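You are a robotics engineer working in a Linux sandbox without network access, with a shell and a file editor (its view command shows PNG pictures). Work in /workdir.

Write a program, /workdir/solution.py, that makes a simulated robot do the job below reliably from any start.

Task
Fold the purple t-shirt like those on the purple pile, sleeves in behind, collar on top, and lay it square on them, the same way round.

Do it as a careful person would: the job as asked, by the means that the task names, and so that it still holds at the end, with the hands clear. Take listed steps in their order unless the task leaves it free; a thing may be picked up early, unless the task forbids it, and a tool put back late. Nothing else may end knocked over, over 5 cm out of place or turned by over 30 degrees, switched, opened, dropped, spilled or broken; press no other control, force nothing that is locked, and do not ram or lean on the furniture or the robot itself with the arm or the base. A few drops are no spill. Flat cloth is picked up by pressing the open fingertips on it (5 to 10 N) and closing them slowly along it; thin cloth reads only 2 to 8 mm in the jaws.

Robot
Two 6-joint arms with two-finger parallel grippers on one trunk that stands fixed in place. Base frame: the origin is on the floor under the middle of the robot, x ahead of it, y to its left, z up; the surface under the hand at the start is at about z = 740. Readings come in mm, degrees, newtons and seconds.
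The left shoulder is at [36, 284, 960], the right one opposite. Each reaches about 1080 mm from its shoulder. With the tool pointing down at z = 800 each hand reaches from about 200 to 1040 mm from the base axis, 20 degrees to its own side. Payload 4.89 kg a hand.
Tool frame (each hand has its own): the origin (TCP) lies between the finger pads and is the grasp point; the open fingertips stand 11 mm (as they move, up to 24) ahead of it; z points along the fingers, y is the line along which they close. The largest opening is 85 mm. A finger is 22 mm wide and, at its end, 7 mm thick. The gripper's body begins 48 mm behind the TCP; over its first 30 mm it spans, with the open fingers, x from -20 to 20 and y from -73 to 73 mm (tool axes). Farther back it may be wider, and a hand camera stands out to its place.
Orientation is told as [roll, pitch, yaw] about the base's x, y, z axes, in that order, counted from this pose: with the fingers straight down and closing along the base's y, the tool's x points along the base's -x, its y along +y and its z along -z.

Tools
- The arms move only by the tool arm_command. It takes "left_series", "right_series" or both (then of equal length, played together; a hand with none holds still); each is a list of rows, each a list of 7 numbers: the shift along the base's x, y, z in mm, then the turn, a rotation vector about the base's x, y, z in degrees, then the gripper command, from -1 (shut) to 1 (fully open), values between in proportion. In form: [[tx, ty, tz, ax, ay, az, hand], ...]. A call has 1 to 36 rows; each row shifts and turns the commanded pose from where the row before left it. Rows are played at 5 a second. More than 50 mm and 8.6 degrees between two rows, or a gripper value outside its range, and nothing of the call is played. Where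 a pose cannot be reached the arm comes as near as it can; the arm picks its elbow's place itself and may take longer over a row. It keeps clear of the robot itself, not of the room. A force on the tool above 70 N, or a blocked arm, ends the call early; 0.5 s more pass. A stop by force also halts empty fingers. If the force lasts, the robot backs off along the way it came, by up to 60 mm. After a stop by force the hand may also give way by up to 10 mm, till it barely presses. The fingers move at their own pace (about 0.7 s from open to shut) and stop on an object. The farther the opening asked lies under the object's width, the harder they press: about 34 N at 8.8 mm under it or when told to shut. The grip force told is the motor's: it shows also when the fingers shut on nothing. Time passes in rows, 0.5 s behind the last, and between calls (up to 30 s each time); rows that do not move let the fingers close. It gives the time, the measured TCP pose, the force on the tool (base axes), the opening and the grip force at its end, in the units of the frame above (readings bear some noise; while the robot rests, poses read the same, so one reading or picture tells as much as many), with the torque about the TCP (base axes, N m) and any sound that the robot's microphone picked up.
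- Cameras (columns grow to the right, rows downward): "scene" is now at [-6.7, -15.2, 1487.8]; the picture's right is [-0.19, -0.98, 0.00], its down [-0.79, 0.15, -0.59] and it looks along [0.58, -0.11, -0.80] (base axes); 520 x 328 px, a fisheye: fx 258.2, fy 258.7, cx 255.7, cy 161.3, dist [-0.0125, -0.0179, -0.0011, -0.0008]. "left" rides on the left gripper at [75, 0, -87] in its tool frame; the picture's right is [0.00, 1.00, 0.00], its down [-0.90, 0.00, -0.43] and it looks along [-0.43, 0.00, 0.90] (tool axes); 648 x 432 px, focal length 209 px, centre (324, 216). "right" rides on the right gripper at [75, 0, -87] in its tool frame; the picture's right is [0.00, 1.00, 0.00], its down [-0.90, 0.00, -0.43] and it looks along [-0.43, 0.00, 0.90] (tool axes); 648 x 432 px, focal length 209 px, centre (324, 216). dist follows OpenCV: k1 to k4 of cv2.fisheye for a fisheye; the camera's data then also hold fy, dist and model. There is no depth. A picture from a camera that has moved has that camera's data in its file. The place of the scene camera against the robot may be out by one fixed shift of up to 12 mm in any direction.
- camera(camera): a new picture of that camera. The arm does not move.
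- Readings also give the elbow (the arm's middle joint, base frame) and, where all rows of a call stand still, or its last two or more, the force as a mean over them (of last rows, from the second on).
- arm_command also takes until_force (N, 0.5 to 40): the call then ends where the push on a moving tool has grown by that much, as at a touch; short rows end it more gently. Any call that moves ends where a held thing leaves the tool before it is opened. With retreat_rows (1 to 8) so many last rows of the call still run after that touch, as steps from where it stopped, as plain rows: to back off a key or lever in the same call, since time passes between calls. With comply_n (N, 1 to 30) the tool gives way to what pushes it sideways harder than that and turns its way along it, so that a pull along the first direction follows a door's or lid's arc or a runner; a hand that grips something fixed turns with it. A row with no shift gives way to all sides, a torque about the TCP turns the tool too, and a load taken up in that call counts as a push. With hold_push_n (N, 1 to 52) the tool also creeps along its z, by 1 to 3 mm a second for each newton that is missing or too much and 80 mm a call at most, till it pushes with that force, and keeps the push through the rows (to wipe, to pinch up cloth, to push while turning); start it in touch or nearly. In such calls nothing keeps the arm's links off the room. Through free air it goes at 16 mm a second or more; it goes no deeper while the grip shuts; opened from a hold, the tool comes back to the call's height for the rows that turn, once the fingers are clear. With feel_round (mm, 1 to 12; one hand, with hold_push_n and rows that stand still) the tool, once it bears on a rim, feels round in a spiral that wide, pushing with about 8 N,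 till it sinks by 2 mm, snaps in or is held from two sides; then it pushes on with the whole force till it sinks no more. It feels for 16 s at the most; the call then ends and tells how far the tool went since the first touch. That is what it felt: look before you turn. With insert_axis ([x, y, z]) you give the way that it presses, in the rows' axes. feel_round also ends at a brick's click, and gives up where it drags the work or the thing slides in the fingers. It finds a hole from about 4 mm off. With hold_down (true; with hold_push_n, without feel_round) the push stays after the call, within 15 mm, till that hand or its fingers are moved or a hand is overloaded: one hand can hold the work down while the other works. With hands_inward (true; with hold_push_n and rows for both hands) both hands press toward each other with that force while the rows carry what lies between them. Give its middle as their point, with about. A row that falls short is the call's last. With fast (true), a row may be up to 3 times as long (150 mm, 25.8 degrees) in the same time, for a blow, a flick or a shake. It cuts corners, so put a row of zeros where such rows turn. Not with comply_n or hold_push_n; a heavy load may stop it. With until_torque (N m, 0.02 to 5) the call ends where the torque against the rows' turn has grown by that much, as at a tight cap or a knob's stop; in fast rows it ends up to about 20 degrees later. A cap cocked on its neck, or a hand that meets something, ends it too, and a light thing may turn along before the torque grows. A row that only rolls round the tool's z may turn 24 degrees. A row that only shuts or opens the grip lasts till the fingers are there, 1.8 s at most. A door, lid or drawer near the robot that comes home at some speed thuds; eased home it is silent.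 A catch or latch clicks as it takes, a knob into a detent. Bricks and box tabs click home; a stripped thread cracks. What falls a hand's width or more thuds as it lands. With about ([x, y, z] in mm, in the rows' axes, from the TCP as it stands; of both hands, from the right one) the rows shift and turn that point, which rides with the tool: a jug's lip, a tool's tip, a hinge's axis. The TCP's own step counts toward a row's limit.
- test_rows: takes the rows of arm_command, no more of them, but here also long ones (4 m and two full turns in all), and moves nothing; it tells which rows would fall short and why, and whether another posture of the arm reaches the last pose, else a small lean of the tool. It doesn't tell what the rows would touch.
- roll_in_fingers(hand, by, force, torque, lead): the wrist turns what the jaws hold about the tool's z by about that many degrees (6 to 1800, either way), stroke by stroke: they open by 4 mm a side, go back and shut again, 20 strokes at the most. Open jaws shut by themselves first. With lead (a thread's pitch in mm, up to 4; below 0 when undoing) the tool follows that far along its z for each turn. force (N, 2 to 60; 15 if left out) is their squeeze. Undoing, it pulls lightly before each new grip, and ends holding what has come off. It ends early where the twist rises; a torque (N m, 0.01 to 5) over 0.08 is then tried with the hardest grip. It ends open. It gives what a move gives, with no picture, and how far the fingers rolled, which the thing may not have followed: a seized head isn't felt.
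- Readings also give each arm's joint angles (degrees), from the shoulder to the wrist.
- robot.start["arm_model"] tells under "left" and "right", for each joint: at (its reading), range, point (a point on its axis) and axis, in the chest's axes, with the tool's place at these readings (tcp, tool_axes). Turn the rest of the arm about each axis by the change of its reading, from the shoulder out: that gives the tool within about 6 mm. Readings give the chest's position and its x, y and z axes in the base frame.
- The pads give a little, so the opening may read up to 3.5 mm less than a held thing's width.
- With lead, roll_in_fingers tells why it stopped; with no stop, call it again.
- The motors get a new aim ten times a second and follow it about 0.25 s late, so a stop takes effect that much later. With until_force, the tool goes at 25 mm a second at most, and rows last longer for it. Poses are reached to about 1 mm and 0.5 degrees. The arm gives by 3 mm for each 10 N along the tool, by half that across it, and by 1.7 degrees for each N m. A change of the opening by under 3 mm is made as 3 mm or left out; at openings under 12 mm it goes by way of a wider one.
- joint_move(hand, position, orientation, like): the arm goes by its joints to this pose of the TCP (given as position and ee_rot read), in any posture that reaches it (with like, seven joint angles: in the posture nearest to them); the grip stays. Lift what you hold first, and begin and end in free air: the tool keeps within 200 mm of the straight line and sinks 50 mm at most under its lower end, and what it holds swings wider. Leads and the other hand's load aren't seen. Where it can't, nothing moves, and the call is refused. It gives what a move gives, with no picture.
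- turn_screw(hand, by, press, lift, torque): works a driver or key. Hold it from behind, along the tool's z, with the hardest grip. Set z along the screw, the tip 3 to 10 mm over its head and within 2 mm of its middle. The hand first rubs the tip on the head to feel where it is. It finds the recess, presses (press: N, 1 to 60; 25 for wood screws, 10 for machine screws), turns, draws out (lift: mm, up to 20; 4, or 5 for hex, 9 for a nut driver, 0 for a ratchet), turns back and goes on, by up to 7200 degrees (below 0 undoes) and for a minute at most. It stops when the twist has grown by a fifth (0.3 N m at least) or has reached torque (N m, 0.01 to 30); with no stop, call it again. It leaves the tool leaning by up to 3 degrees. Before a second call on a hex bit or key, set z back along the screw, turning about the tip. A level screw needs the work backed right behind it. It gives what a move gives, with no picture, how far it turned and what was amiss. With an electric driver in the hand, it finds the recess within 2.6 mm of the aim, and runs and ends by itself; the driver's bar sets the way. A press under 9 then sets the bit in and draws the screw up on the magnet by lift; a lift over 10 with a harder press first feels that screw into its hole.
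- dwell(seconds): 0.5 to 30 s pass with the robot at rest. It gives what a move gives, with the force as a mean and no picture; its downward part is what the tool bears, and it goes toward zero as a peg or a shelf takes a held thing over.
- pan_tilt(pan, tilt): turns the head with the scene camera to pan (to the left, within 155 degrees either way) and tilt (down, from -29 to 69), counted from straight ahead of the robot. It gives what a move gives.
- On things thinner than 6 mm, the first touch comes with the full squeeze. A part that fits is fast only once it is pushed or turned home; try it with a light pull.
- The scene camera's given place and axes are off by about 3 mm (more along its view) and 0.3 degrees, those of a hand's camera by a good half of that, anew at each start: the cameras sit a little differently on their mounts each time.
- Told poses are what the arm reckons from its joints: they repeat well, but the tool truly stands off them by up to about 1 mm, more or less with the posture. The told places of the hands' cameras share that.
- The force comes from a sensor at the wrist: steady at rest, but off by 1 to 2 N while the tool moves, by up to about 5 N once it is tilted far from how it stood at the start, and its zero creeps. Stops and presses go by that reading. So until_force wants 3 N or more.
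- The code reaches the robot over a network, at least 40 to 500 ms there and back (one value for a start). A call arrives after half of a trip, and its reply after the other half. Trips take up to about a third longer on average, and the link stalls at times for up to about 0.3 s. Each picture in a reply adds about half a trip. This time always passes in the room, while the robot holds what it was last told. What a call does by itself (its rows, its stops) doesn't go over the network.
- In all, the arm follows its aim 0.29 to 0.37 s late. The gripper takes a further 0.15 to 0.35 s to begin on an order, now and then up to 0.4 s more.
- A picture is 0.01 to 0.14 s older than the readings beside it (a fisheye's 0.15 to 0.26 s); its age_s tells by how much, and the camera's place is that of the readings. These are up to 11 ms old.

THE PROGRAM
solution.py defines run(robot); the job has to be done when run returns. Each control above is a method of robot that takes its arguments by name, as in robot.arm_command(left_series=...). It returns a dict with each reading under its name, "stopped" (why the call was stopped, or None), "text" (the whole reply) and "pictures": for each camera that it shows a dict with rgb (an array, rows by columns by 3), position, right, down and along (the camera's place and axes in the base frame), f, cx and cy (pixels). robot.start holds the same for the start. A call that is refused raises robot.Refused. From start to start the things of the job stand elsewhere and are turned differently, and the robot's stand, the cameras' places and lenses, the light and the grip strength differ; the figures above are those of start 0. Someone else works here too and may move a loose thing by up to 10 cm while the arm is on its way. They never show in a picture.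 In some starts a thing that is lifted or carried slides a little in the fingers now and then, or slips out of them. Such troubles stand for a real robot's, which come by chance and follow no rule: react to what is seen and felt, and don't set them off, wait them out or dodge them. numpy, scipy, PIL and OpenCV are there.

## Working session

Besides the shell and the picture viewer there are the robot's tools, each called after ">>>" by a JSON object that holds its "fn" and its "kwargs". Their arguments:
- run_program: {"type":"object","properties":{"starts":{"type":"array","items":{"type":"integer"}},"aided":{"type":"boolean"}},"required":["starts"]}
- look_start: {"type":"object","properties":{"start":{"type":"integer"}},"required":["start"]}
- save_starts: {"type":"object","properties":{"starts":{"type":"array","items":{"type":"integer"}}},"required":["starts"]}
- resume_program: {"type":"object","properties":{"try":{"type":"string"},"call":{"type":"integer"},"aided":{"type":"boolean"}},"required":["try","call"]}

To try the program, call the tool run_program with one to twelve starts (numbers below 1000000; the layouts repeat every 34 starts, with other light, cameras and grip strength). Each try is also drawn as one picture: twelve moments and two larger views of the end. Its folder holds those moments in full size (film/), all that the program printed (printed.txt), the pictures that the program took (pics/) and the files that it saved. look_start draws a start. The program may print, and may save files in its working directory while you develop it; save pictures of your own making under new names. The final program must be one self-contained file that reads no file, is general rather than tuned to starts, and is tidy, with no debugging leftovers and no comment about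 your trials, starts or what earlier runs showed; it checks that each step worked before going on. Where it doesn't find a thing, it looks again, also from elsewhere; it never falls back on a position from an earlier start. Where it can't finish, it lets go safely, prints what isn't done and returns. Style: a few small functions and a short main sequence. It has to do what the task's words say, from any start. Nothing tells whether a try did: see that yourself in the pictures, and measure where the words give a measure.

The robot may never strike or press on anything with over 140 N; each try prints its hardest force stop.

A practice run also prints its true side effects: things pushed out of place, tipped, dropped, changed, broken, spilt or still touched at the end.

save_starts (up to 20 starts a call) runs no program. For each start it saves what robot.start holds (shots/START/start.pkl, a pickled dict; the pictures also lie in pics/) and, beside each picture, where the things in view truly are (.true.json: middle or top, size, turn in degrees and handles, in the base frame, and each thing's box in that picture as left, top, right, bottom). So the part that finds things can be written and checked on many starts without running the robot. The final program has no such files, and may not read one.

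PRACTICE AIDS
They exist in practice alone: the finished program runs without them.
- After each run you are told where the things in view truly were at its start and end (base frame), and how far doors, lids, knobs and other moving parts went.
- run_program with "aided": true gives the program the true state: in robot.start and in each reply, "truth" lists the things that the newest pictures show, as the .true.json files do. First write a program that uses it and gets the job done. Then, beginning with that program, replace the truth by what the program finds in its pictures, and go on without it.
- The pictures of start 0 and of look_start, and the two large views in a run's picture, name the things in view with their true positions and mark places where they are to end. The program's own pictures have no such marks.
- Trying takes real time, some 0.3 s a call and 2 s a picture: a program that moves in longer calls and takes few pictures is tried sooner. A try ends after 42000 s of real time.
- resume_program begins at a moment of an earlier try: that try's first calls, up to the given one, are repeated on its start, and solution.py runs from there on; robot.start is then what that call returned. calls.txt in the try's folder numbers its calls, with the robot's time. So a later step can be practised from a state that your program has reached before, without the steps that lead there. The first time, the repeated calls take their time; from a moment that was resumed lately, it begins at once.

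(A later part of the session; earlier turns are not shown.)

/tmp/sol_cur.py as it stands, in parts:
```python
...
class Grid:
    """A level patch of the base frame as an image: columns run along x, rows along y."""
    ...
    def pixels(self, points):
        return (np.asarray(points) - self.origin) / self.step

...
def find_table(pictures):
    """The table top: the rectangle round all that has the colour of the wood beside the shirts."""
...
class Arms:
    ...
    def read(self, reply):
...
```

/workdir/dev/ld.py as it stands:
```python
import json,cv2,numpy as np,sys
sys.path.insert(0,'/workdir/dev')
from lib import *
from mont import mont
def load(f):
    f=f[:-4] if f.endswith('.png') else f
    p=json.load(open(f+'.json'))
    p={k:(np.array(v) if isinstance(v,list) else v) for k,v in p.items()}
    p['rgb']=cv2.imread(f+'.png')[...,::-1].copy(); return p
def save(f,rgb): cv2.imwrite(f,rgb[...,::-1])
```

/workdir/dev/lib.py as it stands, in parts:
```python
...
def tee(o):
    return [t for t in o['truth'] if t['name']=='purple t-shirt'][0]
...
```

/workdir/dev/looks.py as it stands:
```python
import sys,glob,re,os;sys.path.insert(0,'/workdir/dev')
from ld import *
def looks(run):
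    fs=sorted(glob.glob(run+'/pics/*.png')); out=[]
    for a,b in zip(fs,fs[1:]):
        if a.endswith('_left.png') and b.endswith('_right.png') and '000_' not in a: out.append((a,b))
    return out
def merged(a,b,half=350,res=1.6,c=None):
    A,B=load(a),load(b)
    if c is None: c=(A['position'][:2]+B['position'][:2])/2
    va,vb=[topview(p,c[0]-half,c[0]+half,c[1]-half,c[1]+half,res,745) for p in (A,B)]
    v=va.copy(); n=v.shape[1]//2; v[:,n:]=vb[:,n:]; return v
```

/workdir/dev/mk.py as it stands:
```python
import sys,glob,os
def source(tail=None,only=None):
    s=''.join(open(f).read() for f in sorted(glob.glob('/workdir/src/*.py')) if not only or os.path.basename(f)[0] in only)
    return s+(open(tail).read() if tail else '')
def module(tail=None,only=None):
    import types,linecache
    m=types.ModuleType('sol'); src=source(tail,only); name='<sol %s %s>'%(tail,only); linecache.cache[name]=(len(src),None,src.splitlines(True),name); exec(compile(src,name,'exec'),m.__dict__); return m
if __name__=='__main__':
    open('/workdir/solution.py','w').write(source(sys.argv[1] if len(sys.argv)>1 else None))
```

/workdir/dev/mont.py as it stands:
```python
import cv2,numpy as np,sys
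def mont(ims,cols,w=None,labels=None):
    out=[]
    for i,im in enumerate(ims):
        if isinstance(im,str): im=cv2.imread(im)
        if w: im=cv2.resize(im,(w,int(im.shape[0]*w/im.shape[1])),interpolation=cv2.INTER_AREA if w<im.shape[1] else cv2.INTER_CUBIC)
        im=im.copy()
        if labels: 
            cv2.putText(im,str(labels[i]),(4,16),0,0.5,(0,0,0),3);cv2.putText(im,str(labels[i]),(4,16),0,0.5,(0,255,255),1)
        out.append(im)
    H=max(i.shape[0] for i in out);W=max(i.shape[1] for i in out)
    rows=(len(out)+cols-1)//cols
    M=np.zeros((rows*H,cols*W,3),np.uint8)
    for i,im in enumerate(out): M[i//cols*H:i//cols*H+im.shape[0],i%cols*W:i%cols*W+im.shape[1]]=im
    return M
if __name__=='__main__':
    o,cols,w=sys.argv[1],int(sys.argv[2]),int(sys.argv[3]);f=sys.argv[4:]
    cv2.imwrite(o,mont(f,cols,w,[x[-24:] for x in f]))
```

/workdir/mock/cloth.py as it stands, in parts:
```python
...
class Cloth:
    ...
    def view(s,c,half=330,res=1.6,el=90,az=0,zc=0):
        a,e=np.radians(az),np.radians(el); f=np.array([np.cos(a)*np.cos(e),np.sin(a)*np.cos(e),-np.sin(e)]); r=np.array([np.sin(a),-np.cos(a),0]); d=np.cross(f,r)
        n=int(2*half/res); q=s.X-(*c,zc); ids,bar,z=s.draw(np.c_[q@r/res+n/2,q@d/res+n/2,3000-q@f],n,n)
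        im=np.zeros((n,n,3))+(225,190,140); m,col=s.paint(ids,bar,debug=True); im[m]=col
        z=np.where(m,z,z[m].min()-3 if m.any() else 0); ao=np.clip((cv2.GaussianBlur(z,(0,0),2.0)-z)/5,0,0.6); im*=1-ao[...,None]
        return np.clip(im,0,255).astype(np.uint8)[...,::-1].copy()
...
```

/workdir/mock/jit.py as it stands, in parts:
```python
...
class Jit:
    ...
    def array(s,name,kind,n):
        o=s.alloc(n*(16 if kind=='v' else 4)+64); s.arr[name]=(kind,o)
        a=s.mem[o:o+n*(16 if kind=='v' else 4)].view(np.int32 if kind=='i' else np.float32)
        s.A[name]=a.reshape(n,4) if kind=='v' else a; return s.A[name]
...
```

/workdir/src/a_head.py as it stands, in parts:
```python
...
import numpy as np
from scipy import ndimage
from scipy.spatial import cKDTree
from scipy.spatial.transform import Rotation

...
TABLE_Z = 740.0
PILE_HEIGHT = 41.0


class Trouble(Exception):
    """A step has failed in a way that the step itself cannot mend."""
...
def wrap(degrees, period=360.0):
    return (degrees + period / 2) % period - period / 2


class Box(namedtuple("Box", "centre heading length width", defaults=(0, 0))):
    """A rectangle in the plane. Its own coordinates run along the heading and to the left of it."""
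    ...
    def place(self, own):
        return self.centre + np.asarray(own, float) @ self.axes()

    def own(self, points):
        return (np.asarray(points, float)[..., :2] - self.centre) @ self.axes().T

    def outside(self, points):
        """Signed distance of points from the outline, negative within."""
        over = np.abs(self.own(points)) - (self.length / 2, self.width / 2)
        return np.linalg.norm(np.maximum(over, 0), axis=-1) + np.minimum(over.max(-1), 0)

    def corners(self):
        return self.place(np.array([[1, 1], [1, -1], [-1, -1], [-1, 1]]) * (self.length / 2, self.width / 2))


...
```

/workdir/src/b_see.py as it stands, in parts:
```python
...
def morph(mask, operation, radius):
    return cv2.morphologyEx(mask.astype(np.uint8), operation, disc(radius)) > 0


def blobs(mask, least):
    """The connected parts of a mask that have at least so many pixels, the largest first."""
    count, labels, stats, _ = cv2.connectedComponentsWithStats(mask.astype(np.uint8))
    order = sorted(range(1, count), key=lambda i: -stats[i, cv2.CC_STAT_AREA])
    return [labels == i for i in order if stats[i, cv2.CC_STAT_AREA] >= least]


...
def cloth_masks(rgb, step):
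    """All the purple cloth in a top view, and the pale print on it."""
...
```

```bash
cd /workdir; rm -f /tmp/m.png; time python3 dev/fits.py; cat runs/007_start21/printed.txt | cut -c1-220 | head -150
```

```text
0.09317660331726074
21 Thu Dec 31 15:20:26 2026
{'w': 45, 'n': 1, 'dir': 'across', 'shake': 1, 'step': 48, 'two': True, 'half': 'hem', 'last': 'mid'}
#0 start t=0.0 real=0 l(676 222 1014|0 -0 0|F 0 0 0|o 85.3) r(551 -234 1082|0 0 0|F 0 0 0|o 85.3) 
     T 444 33 742 | 565 -81 742 | 582 -60 756 | 510 62 741 N 643 -73 748 open 0.2 top 822.0 
Box(centre=array([739.64853426, 238.86657863]), heading=89.70466613769531, length=np.float64(1344.0), width=np.float64(816.0)) Box(centre=array([ 591., -251.]), heading=9.0, length=244, width=215)
#1 pan_ti  t=1.4 real=4 l(676 222 1014|0 -0 0|F -0 0 -0|o 85.3) r(551 -234 1082|0 0 0|F 0 0 0|o 85.3) 
     T 444 33 742 | 565 -81 742 | 582 -60 756 | 510 62 741 N 643 -73 748 open 0.2 top 822.0 
#2 arm_co  t=4.9 real=13 l(535 118 1192|-0 0 -90|F 0 0 -1|o 85.3) r(534 -143 1192|-0 0 90|F -0 -1 -0|o 85.3) 
     T 444 33 742 | 565 -81 742 | 582 -60 756 | 510 62 741 N 643 -73 748 open 0.2 top 822.0 
#5 arm_co  t=8.8 real=26 l(534 118 1192|-0 0 -90|F 0 -0 -0|o 85.3) r(450 -400 1161|0 -0 -0|F 0 0 0|o 85.3) 
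     T 444 33 742 | 565 -81 742 | 582 -60 756 | 510 62 741 N 643 -73 748 open 0.2 top 822.0 
== pinch {'left': (array([646., -34., 740.]), -6, array([ 0., -0.]))}
#6 arm_co  t=12.5 real=55 l(646 -35 772|0 0 -6|F -0 -0 0|o 45.2) r(450 -400 1161|0 -0 -0|F -1 -0 0|o 85.3) 
     T 444 33 742 | 565 -81 742 | 583 -60 756 | 510 62 741 N 643 -72 747 open 0.2 top 821.0 
#7 arm_co  t=18.9 real=506 l(646 -35 769|0 -0 -6|F 1 1 7|o 6.0) r(450 -400 1162|0 -0 -0|F -0 -0 -0|o 85.3) 
     T 444 33 742 | 566 -81 742 | 587 -64 758 | 510 62 741 N 646 -50 745 open 0.19 top 820.0 
== strip Box(centre=array([746.7618496 ,  66.82762739]), heading=60, length=0, width=0) 0.0
#8 arm_co  t=22.6 real=631 l(687 -15 1356|-9 -24 -4|F -1 0 -1|o 3.9) r(450 -400 1161|0 -0 -0|F -0 0 0|o 85.3) 
     T 678 -45 856 | 660 38 871 | 670 -81 1176 | 724 -49 1111 N 701 -32 1325 open 0.09 top 1353.0 
#9 arm_co  t=26.2 real=755 l(923 370 892|-0 -0 -6|F 0 -0 0|o 3.9) r(450 -400 1161|0 -0 -0|F -0 1 -0|o 85.3) 
     T 741 55 741 | 724 162 742 | 862 265 781 | 891 259 743 N 923 360 855 open 0.29 top 883.0 
#10 arm_co  t=29.5 real=894 l(923 370 891|-0 -0 -6|F 0 0 -1|o 3.9) r(716 15 992|-0 0 60|F 0 -0 1|o 45.2) 
     T 741 55 741 | 724 162 742 | 862 265 781 | 891 259 743 N 923 360 855 open 0.29 top 882.0 
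== tip [659.26184  89.32764]
== pinch {'right': (array([673., 100., 740.]), 38, array([0., 0.]))}
#13 arm_co  t=32.1 real=980 l(923 370 891|-0 -0 -7|F -0 0 -0|o 3.9) r(674 101 769|0 0 38|F 0 1 1|o 45.2) 
     T 741 55 741 | 724 162 742 | 862 265 781 | 891 259 743 N 923 360 855 open 0.29 top 882.0 
#14 arm_co  t=38.5 real=1378 l(922 370 892|-0 -0 -7|F -0 0 -1|o 3.9) r(674 101 767|0 -0 38|F 0 0 6|o 5.2) 
     T 729 59 741 | 724 162 742 | 862 265 781 | 891 259 743 N 923 360 855 open 0.27 top 882.0 
== lay1 Box(centre=array([397.41081492, 193.63005072]), heading=0, length=0, width=0) 0.27653119622991684
#15 arm_co  t=41.4 real=1522 l(738 414 1162|-0 0 36|F 1 -1 -1|o 3.9) r(736 -28 1158|-2 -1 81|F 0 1 -0|o 4.7) 
     T 737 -47 1012 | 715 -10 1000 | 769 238 1130 | 734 330 927 N 742 407 1123 open 0.17 top 1154.0 
#16 arm_co  t=43.3 real=1611 l(738 430 1163|0 0 37|F 0 -3 -1|o 3.9) r(737 -44 1159|-1 -1 81|F -0 3 0|o 3.9) stopped in row 3 (right hand): the force on the tool changed by as much as was asked; the 
     T 742 -38 1003 | 720 -8 972 | 757 251 1157 | 748 336 933 N 744 422 1124 open 0.15 top 1161.0 
== width 473.8654455851443
#17 arm_co  t=45.5 real=1696 l(738 429 1161|0 0 37|F 0 -3 -1|o 3.9) r(737 -45 1159|-1 -1 81|F -0 3 0|o 3.9) 
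     T 741 -39 1003 | 720 -9 972 | 756 250 1156 | 745 334 931 N 744 422 1122 open 0.15 top 1160.0 
#19 arm_co  t=49.2 real=1828 l(398 427 774|0 -0 37|F 1 -2 2|o 3.9) r(398 -39 773|-0 0 81|F 1 2 1|o 3.9) 
     T 533 -34 751 | 553 0 743 | 382 244 780 | 583 338 755 N 409 416 749 open 0.44 top 780.0 
#20 arm_co  t=50.9 real=1923 l(398 428 774|0 -0 37|F 0 0 0|o 40.0) r(398 -39 773|-0 0 81|F 0 0 1|o 40.0) 
     T 531 -22 751 | 552 11 742 | 324 252 711 | 579 343 756 N 418 404 749 open 0.47 top 779.0 
#21 arm_co  t=52.5 real=1987 l(397 427 883|0 -0 37|F 0 -0 -1|o 40.0) r(398 -40 883|-0 0 81|F 0 0 -0|o 40.0) 
     T 531 -22 751 | 552 11 742 | 325 252 711 | 580 343 755 N 408 415 762 open 0.48 top 776.0 
#22 arm_co  t=56.8 real=1997 l(597 324 1192|0 -0 -90|F -0 1 -1|o 85.3) r(598 64 1192|0 0 90|F 0 -0 -0|o 85.3) 
     T 531 -22 751 | 552 11 742 | 325 252 711 | 580 343 755 N 408 415 762 open 0.48 top 776.0 
== hem ('right', 'left') 31.00595678764371
== pinch {'right': (array([519.,  -8., 740.]), -50, array([ 0., -0.])), 'left': (array([535.,  18., 740.]), -22, array([ 0., -0.]))}
#26 arm_co  t=61.4 real=2013 l(551 93 927|-1 0 -37|F 5 18 -6|o 43.9) r(536 3 925|2 -0 -20|F -4 -18 6|o 43.9) 
     T 531 -22 751 | 552 11 742 | 325 252 711 | 580 343 755 N 408 415 762 open 0.48 top 776.0 
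#27 arm_co  t=64.3 real=2023 l(550 89 915|-0 -0 -37|F 1 6 -4|o 0.0) r(537 5 922|1 0 -21|F -1 -7 3|o 0.0) 
     T 531 -22 751 | 552 11 742 | 325 252 711 | 580 343 755 N 408 415 762 open 0.48 top 776.0 
#28 arm_co  t=65.4 real=2027 l(549 89 905|-1 -0 -37|F 1 7 -2|o 0.0) r(536 5 913|1 0 -21|F -2 -7 2|o 0.0) 
     T 531 -22 751 | 552 11 742 | 325 252 711 | 580 343 755 N 408 415 762 open 0.48 top 776.0 
#29 arm_co  t=66.7 real=2031 l(550 91 910|-0 0 -37|F 0 3 1|o 0.0) r(537 6 916|0 0 -20|F 0 -3 -1|o 0.0) stopped in row 2 (right hand): the force on the tool changed by as much as was asked (hand
     T 531 -22 751 | 552 11 742 | 325 252 711 | 580 343 755 N 408 415 762 open 0.48 top 776.0 
== width 85.97103525528061
#30 arm_co  t=69.0 real=2038 l(550 91 909|-0 -0 -37|F -0 6 -0|o 0.0) r(537 6 915|0 -0 -21|F -1 -7 -1|o 0.0) 
     T 531 -22 751 | 552 11 742 | 325 252 711 | 580 343 755 N 408 415 762 open 0.48 top 776.0 
== print pixels 0
== lay2 Box(centre=array([846.11620546, -58.68616458]), heading=150, length=0, width=0) 34.11686615334916
#33 arm_co  t=70.7 real=2045 l(536 105 951|-0 0 -40|F -0 0 -0|o 0.0) r(530 14 934|-0 0 -21|F 0 0 1|o 0.0) 
     T 531 -22 751 | 552 11 742 | 325 252 711 | 580 343 755 N 408 415 762 open 0.48 top 776.0 
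#34 arm_co  t=72.5 real=2050 l(537 105 951|0 0 -40|F 0 -0 -1|o 40.0) r(530 14 934|-0 0 -22|F 2 -0 0|o 40.0) 
     T 531 -22 751 | 552 11 742 | 325 252 711 | 580 343 755 N 408 415 762 open 0.48 top 776.0 
#35 arm_co  t=74.0 real=2053 l(536 105 1061|0 0 -40|F -0 0 -0|o 40.0) r(530 14 1044|-0 0 -22|F 0 -0 -0|o 40.0) 
     T 531 -22 751 | 552 11 742 | 325 252 711 | 580 343 755 N 408 415 762 open 0.48 top 776.0 
#36 arm_co  t=77.8 real=2060 l(673 171 1192|-0 -0 -90|F -0 -0 -0|o 85.3) r(673 -89 1193|0 -0 90|F -0 1 -0|o 85.3) 
     T 531 -22 751 | 552 11 742 | 325 252 711 | 580 343 755 N 408 415 762 open 0.48 top 776.0 
== hem ('right', 'left') 31.00595678764371
== pinch {'right': (array([519.,  -8., 740.]), -50, array([ 0., -0.])), 'left': (array([535.,  17., 740.]), -21, array([ 0., -0.]))}
#40 arm_co  t=82.5 real=2073 l(568 59 931|-1 -0 -38|F 1 18 -3|o 44.5) r(554 -31 932|1 0 -18|F 0 -18 4|o 43.9) 
     T 531 -22 751 | 552 11 742 | 325 252 711 | 580 343 755 N 408 415 762 open 0.48 top 776.0 
#41 arm_co  t=85.4 real=2081 l(567 56 920|-0 -0 -38|F -1 7 -4|o 0.0) r(555 -28 928|1 0 -18|F 2 -7 3|o 0.0) 
     T 531 -22 751 | 552 11 742 | 325 252 711 | 580 343 755 N 408 415 762 open 0.48 top 776.0 
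#42 arm_co  t=86.5 real=2085 l(568 56 913|-0 -1 -38|F -2 7 5|o 0.0) r(554 -29 924|0 0 -19|F 3 -8 -5|o 0.0) 
     T 531 -22 751 | 552 11 742 | 325 252 711 | 580 343 755 N 408 415 762 open 0.48 top 776.0 
#43 arm_co  t=104.6 real=2135 l(600 148 1282|1 0 -38|F -0 0 -1|o 0.0) r(597 -260 1287|0 -0 -18|F -0 -0 1|o 0.0) 
     T 531 -22 751 | 552 11 742 | 325 252 711 | 580 343 755 N 408 415 762 open 0.48 top 776.0 
#44 arm_co  t=106.0 real=2139 l(600 150 1292|1 1 -38|F -0 0 -1|o 0.0) r(598 -267 1298|0 -0 -18|F -0 1 0|o 0.0) 
     T 531 -22 751 | 552 11 742 | 325 252 711 | 580 343 755 N 408 415 762 open 0.48 top 776.0 
== width 417.07459289028134
#45 arm_co  t=108.3 real=2145 l(600 150 1292|1 1 -38|F -0 0 -1|o 0.0) r(598 -267 1296|0 -0 -18|F -0 -0 0|o 0.0) 
     T 531 -22 751 | 552 11 742 | 325 252 711 | 580 343 755 N 408 415 762 open 0.48 top 776.0 
== print pixels 45
== lay2 Box(centre=array([396.76649923,  68.6317113 ]), heading=15, length=0, width=0) 3.329083055817184
#48 arm_co  t=115.0 real=2181 l(344 266 773|0 0 -22|F 0 0 -0|o 0.0) r(451 -129 773|-0 0 -2|F 0 -0 0|o 0.0) 
     T 530 -22 750 | 552 12 743 | 326 249 710 | 567 333 754 N 342 420 774 open 0.48 top 782.0 
#49 arm_co  t=116.7 real=2223 l(344 266 773|-0 0 -22|F 0 0 -0|o 40.0) r(451 -128 773|-0 0 -2|F 0 0 0|o 40.0) 
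     T 530 -22 750 | 552 12 743 | 328 247 708 | 563 334 754 N 321 416 766 open 0.47 top 774.0 
#50 arm_co  t=118.3 real=2260 l(344 266 883|-0 0 -22|F -0 0 -1|o 40.0) r(450 -129 883|-0 0 -2|F -0 -0 0|o 40.0) 
     T 530 -22 750 | 552 12 743 | 330 246 707 | 563 334 754 N 322 417 767 open 0.47 top 775.0 
#51 arm_co  t=121.7 real=2270 l(590 251 1192|0 0 -90|F 0 0 -1|o 85.3) r(589 -9 1193|0 0 90|F -0 0 1|o 85.3) 
     T 530 -22 750 | 552 12 743 | 330 246 707 | 563 334 754 N 322 417 767 open 0.47 top 775.0 
real	0m10.710s
user	0m10.184s
sys	0m0.667s
```

View /tmp/m.png

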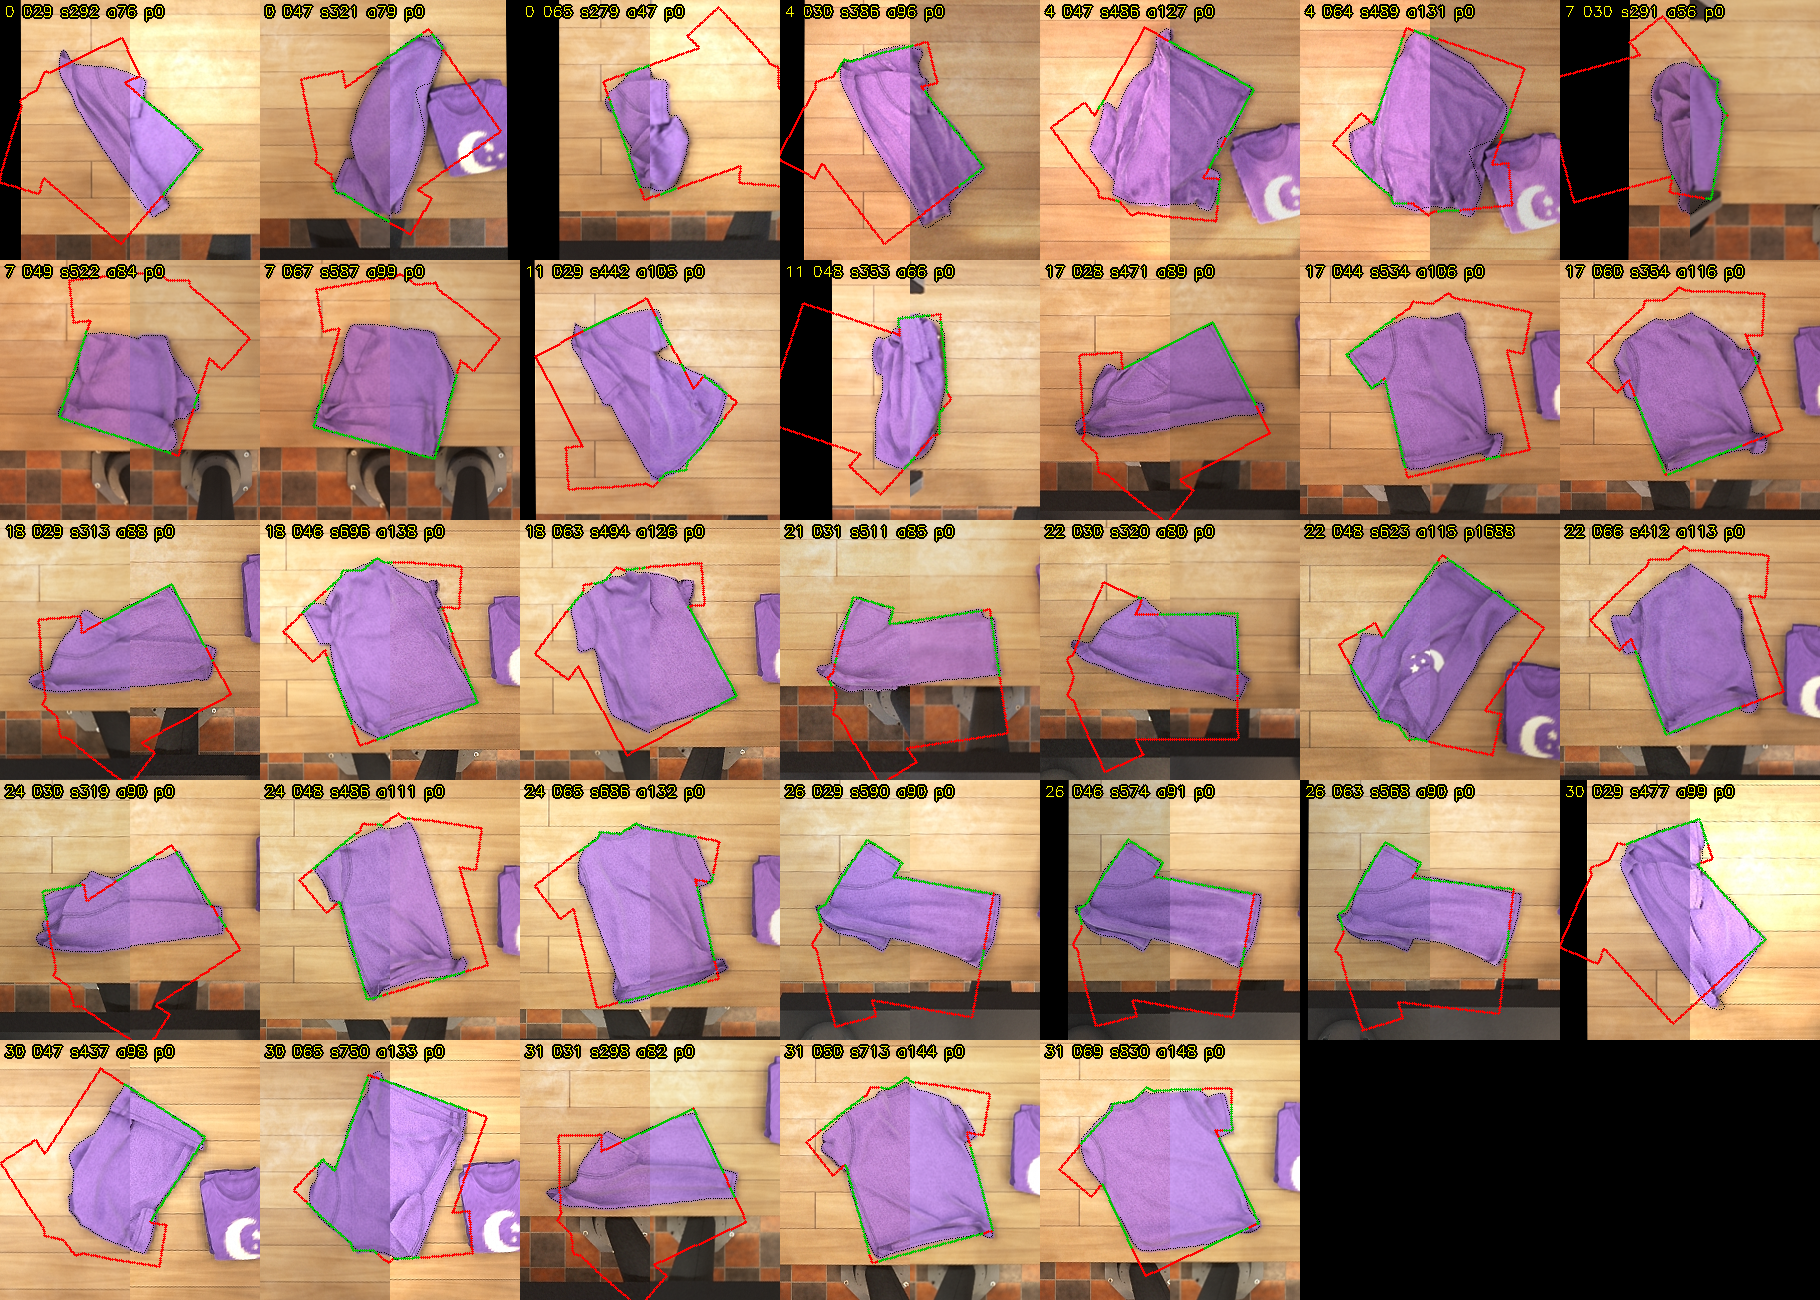

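```bash
cd /workdir; cat > dev/starts.py <<'E'
import sys,pickle,json;sys.path[:0]=['/workdir/dev','/workdir/mock']
from ld import *
import mk; S=mk.module(only='abc')
ims=[];lab=[]
for n in range(34):
    st=pickle.load(open('/workdir/shots/%d/start.pkl'%n,'rb')); T=json.load(open('/workdir/shots/%d/pics/000_scene.true.json'%n))['things']
    P=sorted([t for t in T if t['name'].startswith('folded')],key=lambda t:-t['centre'][2]); tee=[t for t in T if t['name']=='purple t-shirt'][0]
    tb=S.find_table(st['pictures'].values())
    print(n,[(p['centre'],p['yaw']+90,p['foot_top_z']) for p in P][:1],len(P),P[-1]['foot_top_z'],tee['centre'],np.round(st['head pan, tilt']),tb.centre.round(),round(tb.heading),round(tb.length),round(tb.width))
    g=S.Grid((700,0),800,5.5); v=g.view(st['pictures']['scene'],770)
    cv2.polylines(v,[g.pixels(tb.corners()).astype(np.int32)],True,(0,255,0),1)
    ims.append(v.transpose(1,0,2)[::-1,::-1,::-1][40:]); lab.append(n)
cv2.imwrite('/tmp/m.png',mont(ims,7,None,lab))
E
rm -f /tmp/m.png; python3 dev/starts.py
```

```text
0 [([500.0, -315.0, 771.0], 14.0, [761.0, 781.0])] 2 [738.0, 762.0] [530.0, -15.0, 766.0] [-11.  54.] [640. 342.] 90 1632 816
1 [([526.0, -178.0, 771.0], -39.0, [761.0, 781.0])] 2 [738.0, 762.0] [687.0, 4.0, 766.0] [ 2. 28.] [1000.   98.] 45 1416 816
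2 [([473.0, -192.0, 771.0], 4.0, [761.0, 781.0])] 2 [738.0, 762.0] [455.0, 121.0, 766.0] [40. 40.] [626. 204.] 90 1164 732
3 [([724.0, -675.0, 771.0], 2.0, [761.0, 781.0])] 2 [738.0, 762.0] [719.0, -363.0, 766.0] [-54.  43.] [842. -48.] 90 1584 804
4 [([482.0, -256.0, 771.0], 19.0, [761.0, 781.0])] 2 [738.0, 762.0] [476.0, 45.0, 766.0] [-21.  41.] [617. 285.] 89 1428 768
5 [([550.0, -241.0, 771.0], -1.0, [761.0, 781.0])] 2 [738.0, 762.0] [498.0, 50.0, 766.0] [-26.  62.] [686. 264.] 90 1380 804
6 [([610.0, -174.0, 771.0], -48.0, [761.0, 781.0])] 2 [738.0, 762.0] [797.0, 40.0, 766.0] [ 2. 50.] [1084.  121.] 47 1464 816
7 [([681.0, -274.0, 771.0], -3.0, [761.0, 781.0])] 2 [738.0, 762.0] [630.0, 44.0, 766.0] [ 8. 49.] [830. 386.] 92 1644 804
8 [([490.0, -215.0, 771.0], 9.0, [761.0, 781.0])] 2 [738.0, 762.0] [492.0, 39.0, 766.0] [-4. 50.] [644. 450.] 90 1644 816
9 [([548.0, -153.0, 771.0], 15.0, [761.0, 781.0])] 2 [738.0, 762.0] [464.0, 122.0, 766.0] [-5. 58.] [638. 342.] 90 1332 804
10 [([448.0, -210.0, 771.0], 16.0, [761.0, 781.0])] 2 [738.0, 762.0] [480.0, 88.0, 766.0] [22. 42.] [644. 294.] 90 1344 804
11 [([498.0, -263.0, 771.0], 11.0, [761.0, 781.0])] 2 [738.0, 762.0] [553.0, 52.0, 766.0] [30. 59.] [656. 288.] 90 1428 792
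12 [([721.0, -194.0, 771.0], 4.0, [761.0, 781.0])] 2 [738.0, 762.0] [616.0, 68.0, 766.0] [ 5. 57.] [787. 360.] 90 1488 816
13 [([461.0, -62.0, 771.0], -44.0, [761.0, 781.0])] 2 [738.0, 762.0] [751.0, 63.0, 766.0] [ 8. 48.] [1005.  195.] 46 1488 804
14 [([784.0, -458.0, 771.0], -5.0, [761.0, 781.0])] 1 [761.0, 781.0] [708.0, -169.0, 766.0] [-12.  44.] [828. 157.] 90 1572 804
15 [([505.0, -250.0, 771.0], 4.0, [761.0, 781.0])] 2 [738.0, 762.0] [626.0, 40.0, 766.0] [-2. 49.] [727. 408.] 91 1668 828
16 [([632.0, -68.0, 771.0], -4.0, [761.0, 781.0])] 2 [738.0, 762.0] [602.0, 261.0, 766.0] [20. 47.] [740. 540.] 90 1548 804
17 [([546.0, -356.0, 771.0], 4.0, [761.0, 781.0])] 2 [738.0, 762.0] [453.0, -42.0, 766.0] [-31.  44.] [639. 145.] 90 1356 804
18 [([593.0, -311.0, 771.0], 1.0, [761.0, 781.0])] 2 [738.0, 762.0] [588.0, 13.0, 766.0] [-20.  30.] [718. 179.] 90 1320 768
19 [([469.0, -7.0, 771.0], -6.0, [761.0, 781.0])] 2 [738.0, 762.0] [514.0, 270.0, 766.0] [30. 45.] [710. 570.] 90 1500 780
20 [([711.0, -196.0, 771.0], 2.0, [761.0, 781.0])] 2 [738.0, 762.0] [612.0, 61.0, 766.0] [-1. 57.] [791. 322.] 90 1392 804
21 [([591.0, -251.0, 771.0], 9.0, [761.0, 781.0])] 2 [738.0, 762.0] [534.0, -12.0, 766.0] [ 1. 59.] [740. 239.] 90 1344 816
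22 [([449.0, -336.0, 771.0], -4.0, [761.0, 781.0])] 2 [738.0, 762.0] [463.0, -64.0, 766.0] [-38.  69.] [638. 118.] 92 1320 816
23 [([527.0, -161.0, 771.0], -52.0, [761.0, 781.0])] 2 [738.0, 762.0] [702.0, 56.0, 766.0] [-5. 44.] [975.  65.] 45 1344 804
24 [([534.0, -361.0, 771.0], -2.0, [761.0, 781.0])] 2 [738.0, 762.0] [511.0, -109.0, 766.0] [-21.  58.] [656. 234.] 90 1548 804
25 [([368.0, -238.0, 771.0], -6.0, [761.0, 781.0])] 2 [738.0, 762.0] [497.0, 27.0, 766.0] [10. 60.] [603. 257.] 90 1392 804
26 [([447.0, -252.0, 771.0], -13.0, [761.0, 781.0])] 2 [738.0, 762.0] [421.0, 61.0, 766.0] [12. 58.] [609. 401.] 90 1644 816
27 [([573.0, -173.0, 771.0], -6.0, [761.0, 781.0])] 2 [738.0, 762.0] [491.0, 140.0, 766.0] [16. 53.] [692. 378.] 90 1428 816
28 [([585.0, -243.0, 771.0], -53.0, [761.0, 781.0])] 2 [738.0, 762.0] [821.0, -16.0, 766.0] [-7. 23.] [1049.   -8.] 44 1356 828
29 [([399.0, -122.0, 771.0], -2.0, [761.0, 781.0])] 2 [738.0, 762.0] [493.0, 203.0, 766.0] [14. 53.] [602. 498.] 90 1536 804
30 [([499.0, -325.0, 771.0], 7.0, [761.0, 781.0])] 2 [738.0, 762.0] [396.0, 16.0, 766.0] [-1. 60.] [609. 250.] 90 1452 804
31 [([655.0, -340.0, 771.0], -5.0, [761.0, 781.0])] 2 [738.0, 762.0] [660.0, -75.0, 766.0] [-7. 57.] [740. 120.] 90 1296 804
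32 [([453.0, -485.0, 771.0], -38.0, [761.0, 781.0])] 2 [738.0, 762.0] [707.0, -307.0, 766.0] [-26.  44.] [ 904. -345.] 45 1128 792
33 [([536.0, -251.0, 771.0], 4.0, [761.0, 781.0])] 2 [738.0, 762.0] [602.0, 49.0, 766.0] [32. 43.] [692. 342.] 90 1548 804
```

View /tmp/m.png

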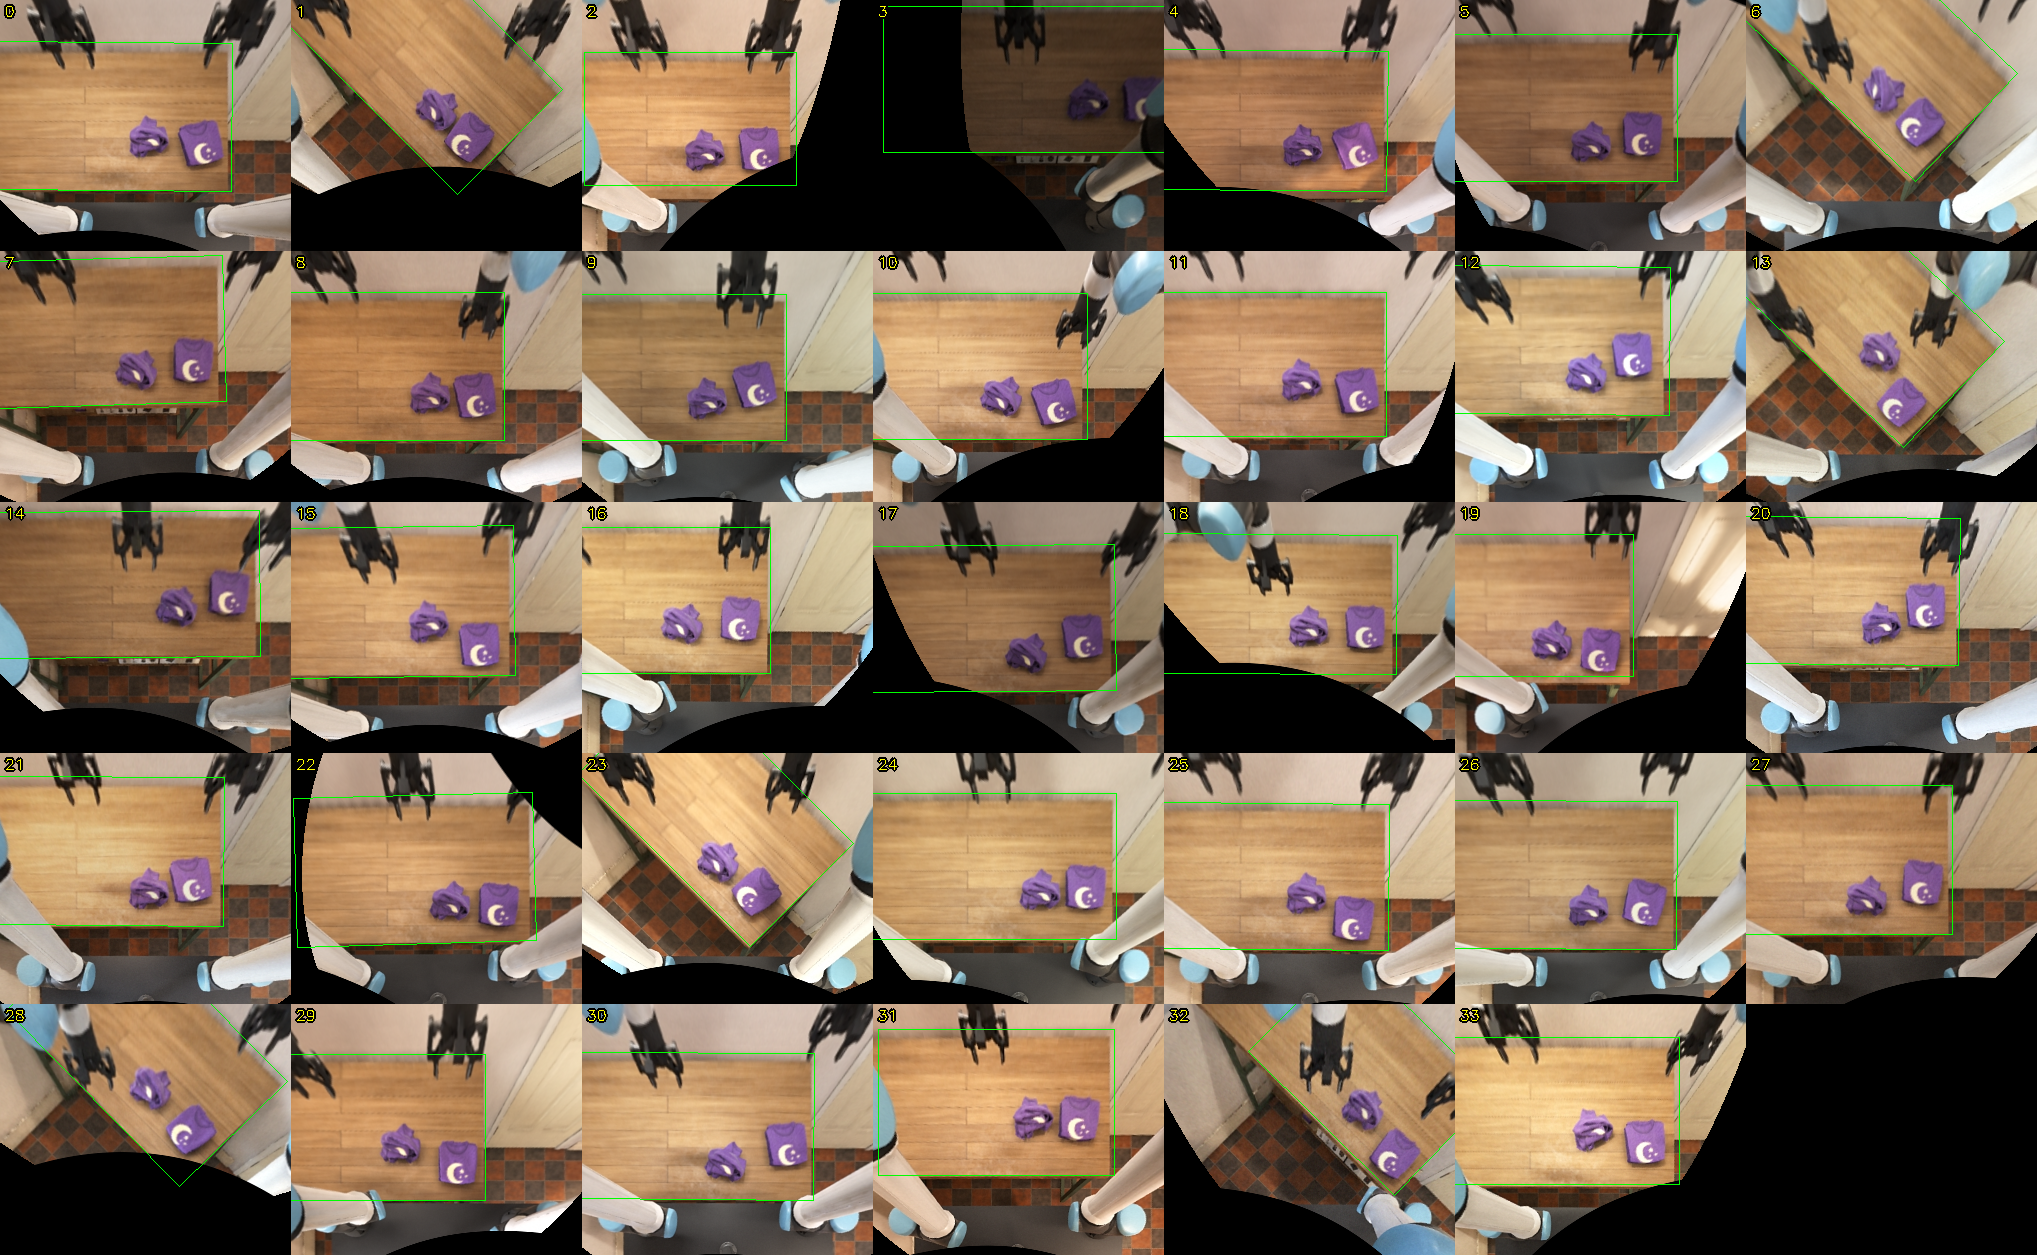

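```bash
cd /workdir; python3 - <<'E'
import re
s=open('src/a_head.py').read()
s=s.replace("from scipy import ndimage\n","from scipy import ndimage\nfrom scipy.optimize import least_squares\n")
s=s.rstrip()+'''


def snug(box, outline):
    """The rectangle near the box whose sides follow the outline best, whatever sticks out here and there."""
    numbers = least_squares(lambda p: Box(p[:2], *p[2:]).outside(outline), [*box.centre, *box[1:]],
                            loss="cauchy", f_scale=5).x
    return Box(numbers[:2], *numbers[2:])

'''
open('src/a_head.py','w').write(s)
s=open('src/b_see.py').read()
s=s.rstrip()+'''


def find_pile(picture, near, radius):
    """The top shirt of the pile, headed towards its collar: a purple rectangle with the print at one end."""
    grid = Grid(near, radius + 200, 3.0 if radius < 300 else 5.0)
    cloth, pale = cloth_masks(grid.view(picture, TABLE_Z + PILE_HEIGHT), grid.step)
    found = []
    for mark in blobs(morph(pale, cv2.MORPH_CLOSE, 20 / grid.step), 2500 / grid.step ** 2):
        middle = grid.points[mark & pale].mean(0)
        close = np.linalg.norm(grid.points - middle, axis=-1) < 260
        for heading in range(0, 360, 5):
            box = Box(Box(middle, heading).place(np.negative(FOLDED_PRINT)), heading, *FOLDED_SIZE)
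            gaps = box.outside(grid.points[close])
            score = cloth[close][gaps < 0].mean() - cloth[close][(gaps > 10) & (gaps < 40)].mean()
            if score > 0.6 and np.linalg.norm(box.centre - near) < radius:
                found.append((score, box, mark))
    if not found:
        return None
    _, box, mark = max(found, key=lambda entry: entry[0])
    outline = grid.outline(max(blobs(cloth, 1), key=lambda part: (part & mark).sum()))
    box = snug(box, outline[np.abs(box.outside(outline)) < 45])
    return box if np.abs(np.subtract(box[2:], FOLDED_SIZE)).max() < 50 else None

'''
open('src/b_see.py','w').write(s)
s=open('src/a_head.py').read()
s=s.replace("PILE_HEIGHT = 41.0\n","PILE_HEIGHT = 41.0\nFOLDED_SIZE = (235.0, 208.0)\nFOLDED_PRINT = (-62.0, 20.0)\n")
open('src/a_head.py','w').write(s)
E
cat > dev/piles.py <<'E'
import sys,pickle,json,time,glob;sys.path[:0]=['/workdir/dev','/workdir/mock']
from ld import *
import mk; S=mk.module(only='abc')
for n in range(36):
    st=pickle.load(open('/workdir/shots/%d/start.pkl'%n,'rb')); T=json.load(open('/workdir/shots/%d/pics/000_scene.true.json'%n))['things']
    P=sorted([t for t in T if t['name'].startswith('folded')],key=lambda t:-t['centre'][2])[0]; tr=S.Box(np.array(P['centre'][:2]),P['yaw']+90,244,215)
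    o=[];t=time.time()
    for k in('scene','right','left'):
        b=S.find_pile(st['pictures'][k],np.array([600,0.]),800)
        o.append('%-32s'%('-' if b is None else '%s %.0f  %.0fx%.0f'%(tr.own(b.centre).round(),S.wrap(b.heading-tr.heading),b.length,b.width)))
    print(n,*o,round(time.time()-t,1))
E
python3 dev/piles.py
```

```text
0 [-13.  14.] -1  215x206          [0. 3.] -1  213x198              [14. 24.] -1  203x219            0.3
1 -                                [ 4. -1.] -3  213x201            -                                0.1
2 [-15.  18.] 1  208x201           [-2. -1.] -1  212x199            -                                0.2
3 -                                [-11.   1.] -1  214x198          -                                0.1
4 [-9.  8.] -2  215x208            [ 4. -2.] -4  211x197            -                                0.2
5 -                                [ 0. -0.] -2  210x193            -                                0.1
6 [-22.  -0.] -2  217x198          [ 5. -5.] -3  216x196            [-11.   0.] -2  221x205          0.3
7 [-16.  13.] -1  219x199          [-2. -5.] -2  210x193            [-8. 16.] -1  209x223            0.3
8 -                                [-0.  3.] -2  210x195            [12. 21.] -1  199x218            0.2
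9 [-13.   5.] -1  218x202          [-3.  1.] -2  211x200            -                                0.2
10 [-2. 15.] -1  214x205            [2. 2.] -3  204x193              -                                0.2
11 [5. 1.] -1  220x210              -                                -                                0.1
12 [-24.  19.] -1  222x202          [-5. -2.] -1  212x194            [-5. 44.] -0  204x209            0.3
13 [-18. -12.] -1  211x194          [ 7. -4.] -1  203x194            [-13.  32.] 1  211x175           0.3
14 [-18.   2.] -1  221x201          [-10.   8.] 0  216x182           [-14.  18.] 0  209x219           0.3
15 [-16.  14.] -1  221x203          [ 5. -1.] -2  211x195            [ 7. 20.] -1  201x218            0.3
16 [-7. -3.] -2  219x196            [-4.  1.] -1  212x197            [-2. 24.] 1  205x216             0.3
17 -                                [ 2. -3.] -2  208x192            [ 3. 22.] 0  204x221             0.2
18 [-11.   6.] -1  217x199          [ 3. -4.] -1  209x191            [ 3. 16.] 0  201x224             0.3
19 [-11.   5.] -1  216x196          [-1. -3.] -3  217x197            -                                0.2
20 [-16.   9.] -1  223x201          [-11.   0.] -1  209x193          [-3. 42.] -1  205x202            0.3
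21 [-20.   4.] -2  219x204          [-4.  2.] -2  210x193            -                                0.2
22 -                                [5. 2.] -1  208x195              [ 5. 21.] -1  204x212            0.2
23 [-11. -15.] -2  210x198          -                                -                                0.3
24 [-1. -4.] -2  220x206            [ 6. -3.] -2  212x193            [-3. 16.] -1  209x217            0.3
25 [-5. -2.] -1  217x204            -                                -                                0.1
26 [-1. 12.] -2  220x202            -                                [-1. 24.] -1  206x202            0.2
27 [-16.   2.] -1  219x201          [-1. -3.] -2  212x195            [-6. 13.] -2  212x223            0.3
28 [  2. -10.] -2  221x200          [5. 1.] -3  216x197              [-22.   7.] -2  220x200          0.3
29 -                                [2. 4.] -2  212x197              -                                0.1
30 [0. 1.] -1  218x206              [4. 0.] -2  209x193              -                                0.2
31 [-19.   9.] -2  219x202          [ 1. -2.] -2  209x191            [-4. 22.] -0  201x218            0.3
32 [-18.   9.] -2  218x197          [-7. -1.] -2  209x193            [-11.  11.] -1  210x208          0.3
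33 [-23.   9.] -0  216x204          [ 9. -3.] -2  196x196            [ 4. 21.] -1  203x221            0.3
34 [-11.  -1.] -0  219x211          [6. 0.] -3  203x198              -                                0.2
35 [-14.   4.] -2  217x200          [10. -4.] 1  201x196             -                                0.2
```

```bash
cd /workdir; cat > /tmp/a.py <<'E'
import sys,pickle,json,time,glob;sys.path[:0]=['/workdir/dev','/workdir/mock']
from ld import *
import mk; S=mk.module(only='abc')
ims=[]
for n,k in [(0,'right'),(2,'right'),(4,'right'),(5,'right'),(1,'scene'),(5,'scene'),(8,'scene'),(17,'scene'),(22,'scene'),(29,'scene')]:
    st=pickle.load(open('/workdir/shots/%d/start.pkl'%n,'rb')); T=json.load(open('/workdir/shots/%d/pics/000_scene.true.json'%n))['things']
    P=sorted([t for t in T if t['name'].startswith('folded')],key=lambda t:-t['centre'][2])[0]; tr=S.Box(np.array(P['centre'][:2]),P['yaw']+90,244,215)
    p=st['pictures'][k]; b=S.find_pile(p,np.array([600,0.]),800)
    g=S.Grid(tr.centre,190,1.0); v=g.view(p,781)[...,::-1].copy()
    G=S.Grid(tr.centre,500,5.0); c,pl=S.cloth_masks(G.view(p,781),5.0)
    for q in G.outline(c): cv2.circle(v,tuple(g.pixels(q).astype(int).tolist()),1,(0,0,0),-1)
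    for q in G.points[pl]: cv2.circle(v,tuple(g.pixels(q).astype(int).tolist()),1,(255,0,0),-1)
    cv2.polylines(v,[g.pixels(tr.corners()).astype(np.int32)],True,(0,255,0),1)
    if b: cv2.polylines(v,[g.pixels(b.corners()).astype(np.int32)],True,(0,0,255),1)
    ims.append(v.transpose(1,0,2)[::-1,::-1])
cv2.imwrite('/tmp/m.png',mont(ims,5))
E
rm -f /tmp/m.png; python3 /tmp/a.py
```

```text
(no output)
```

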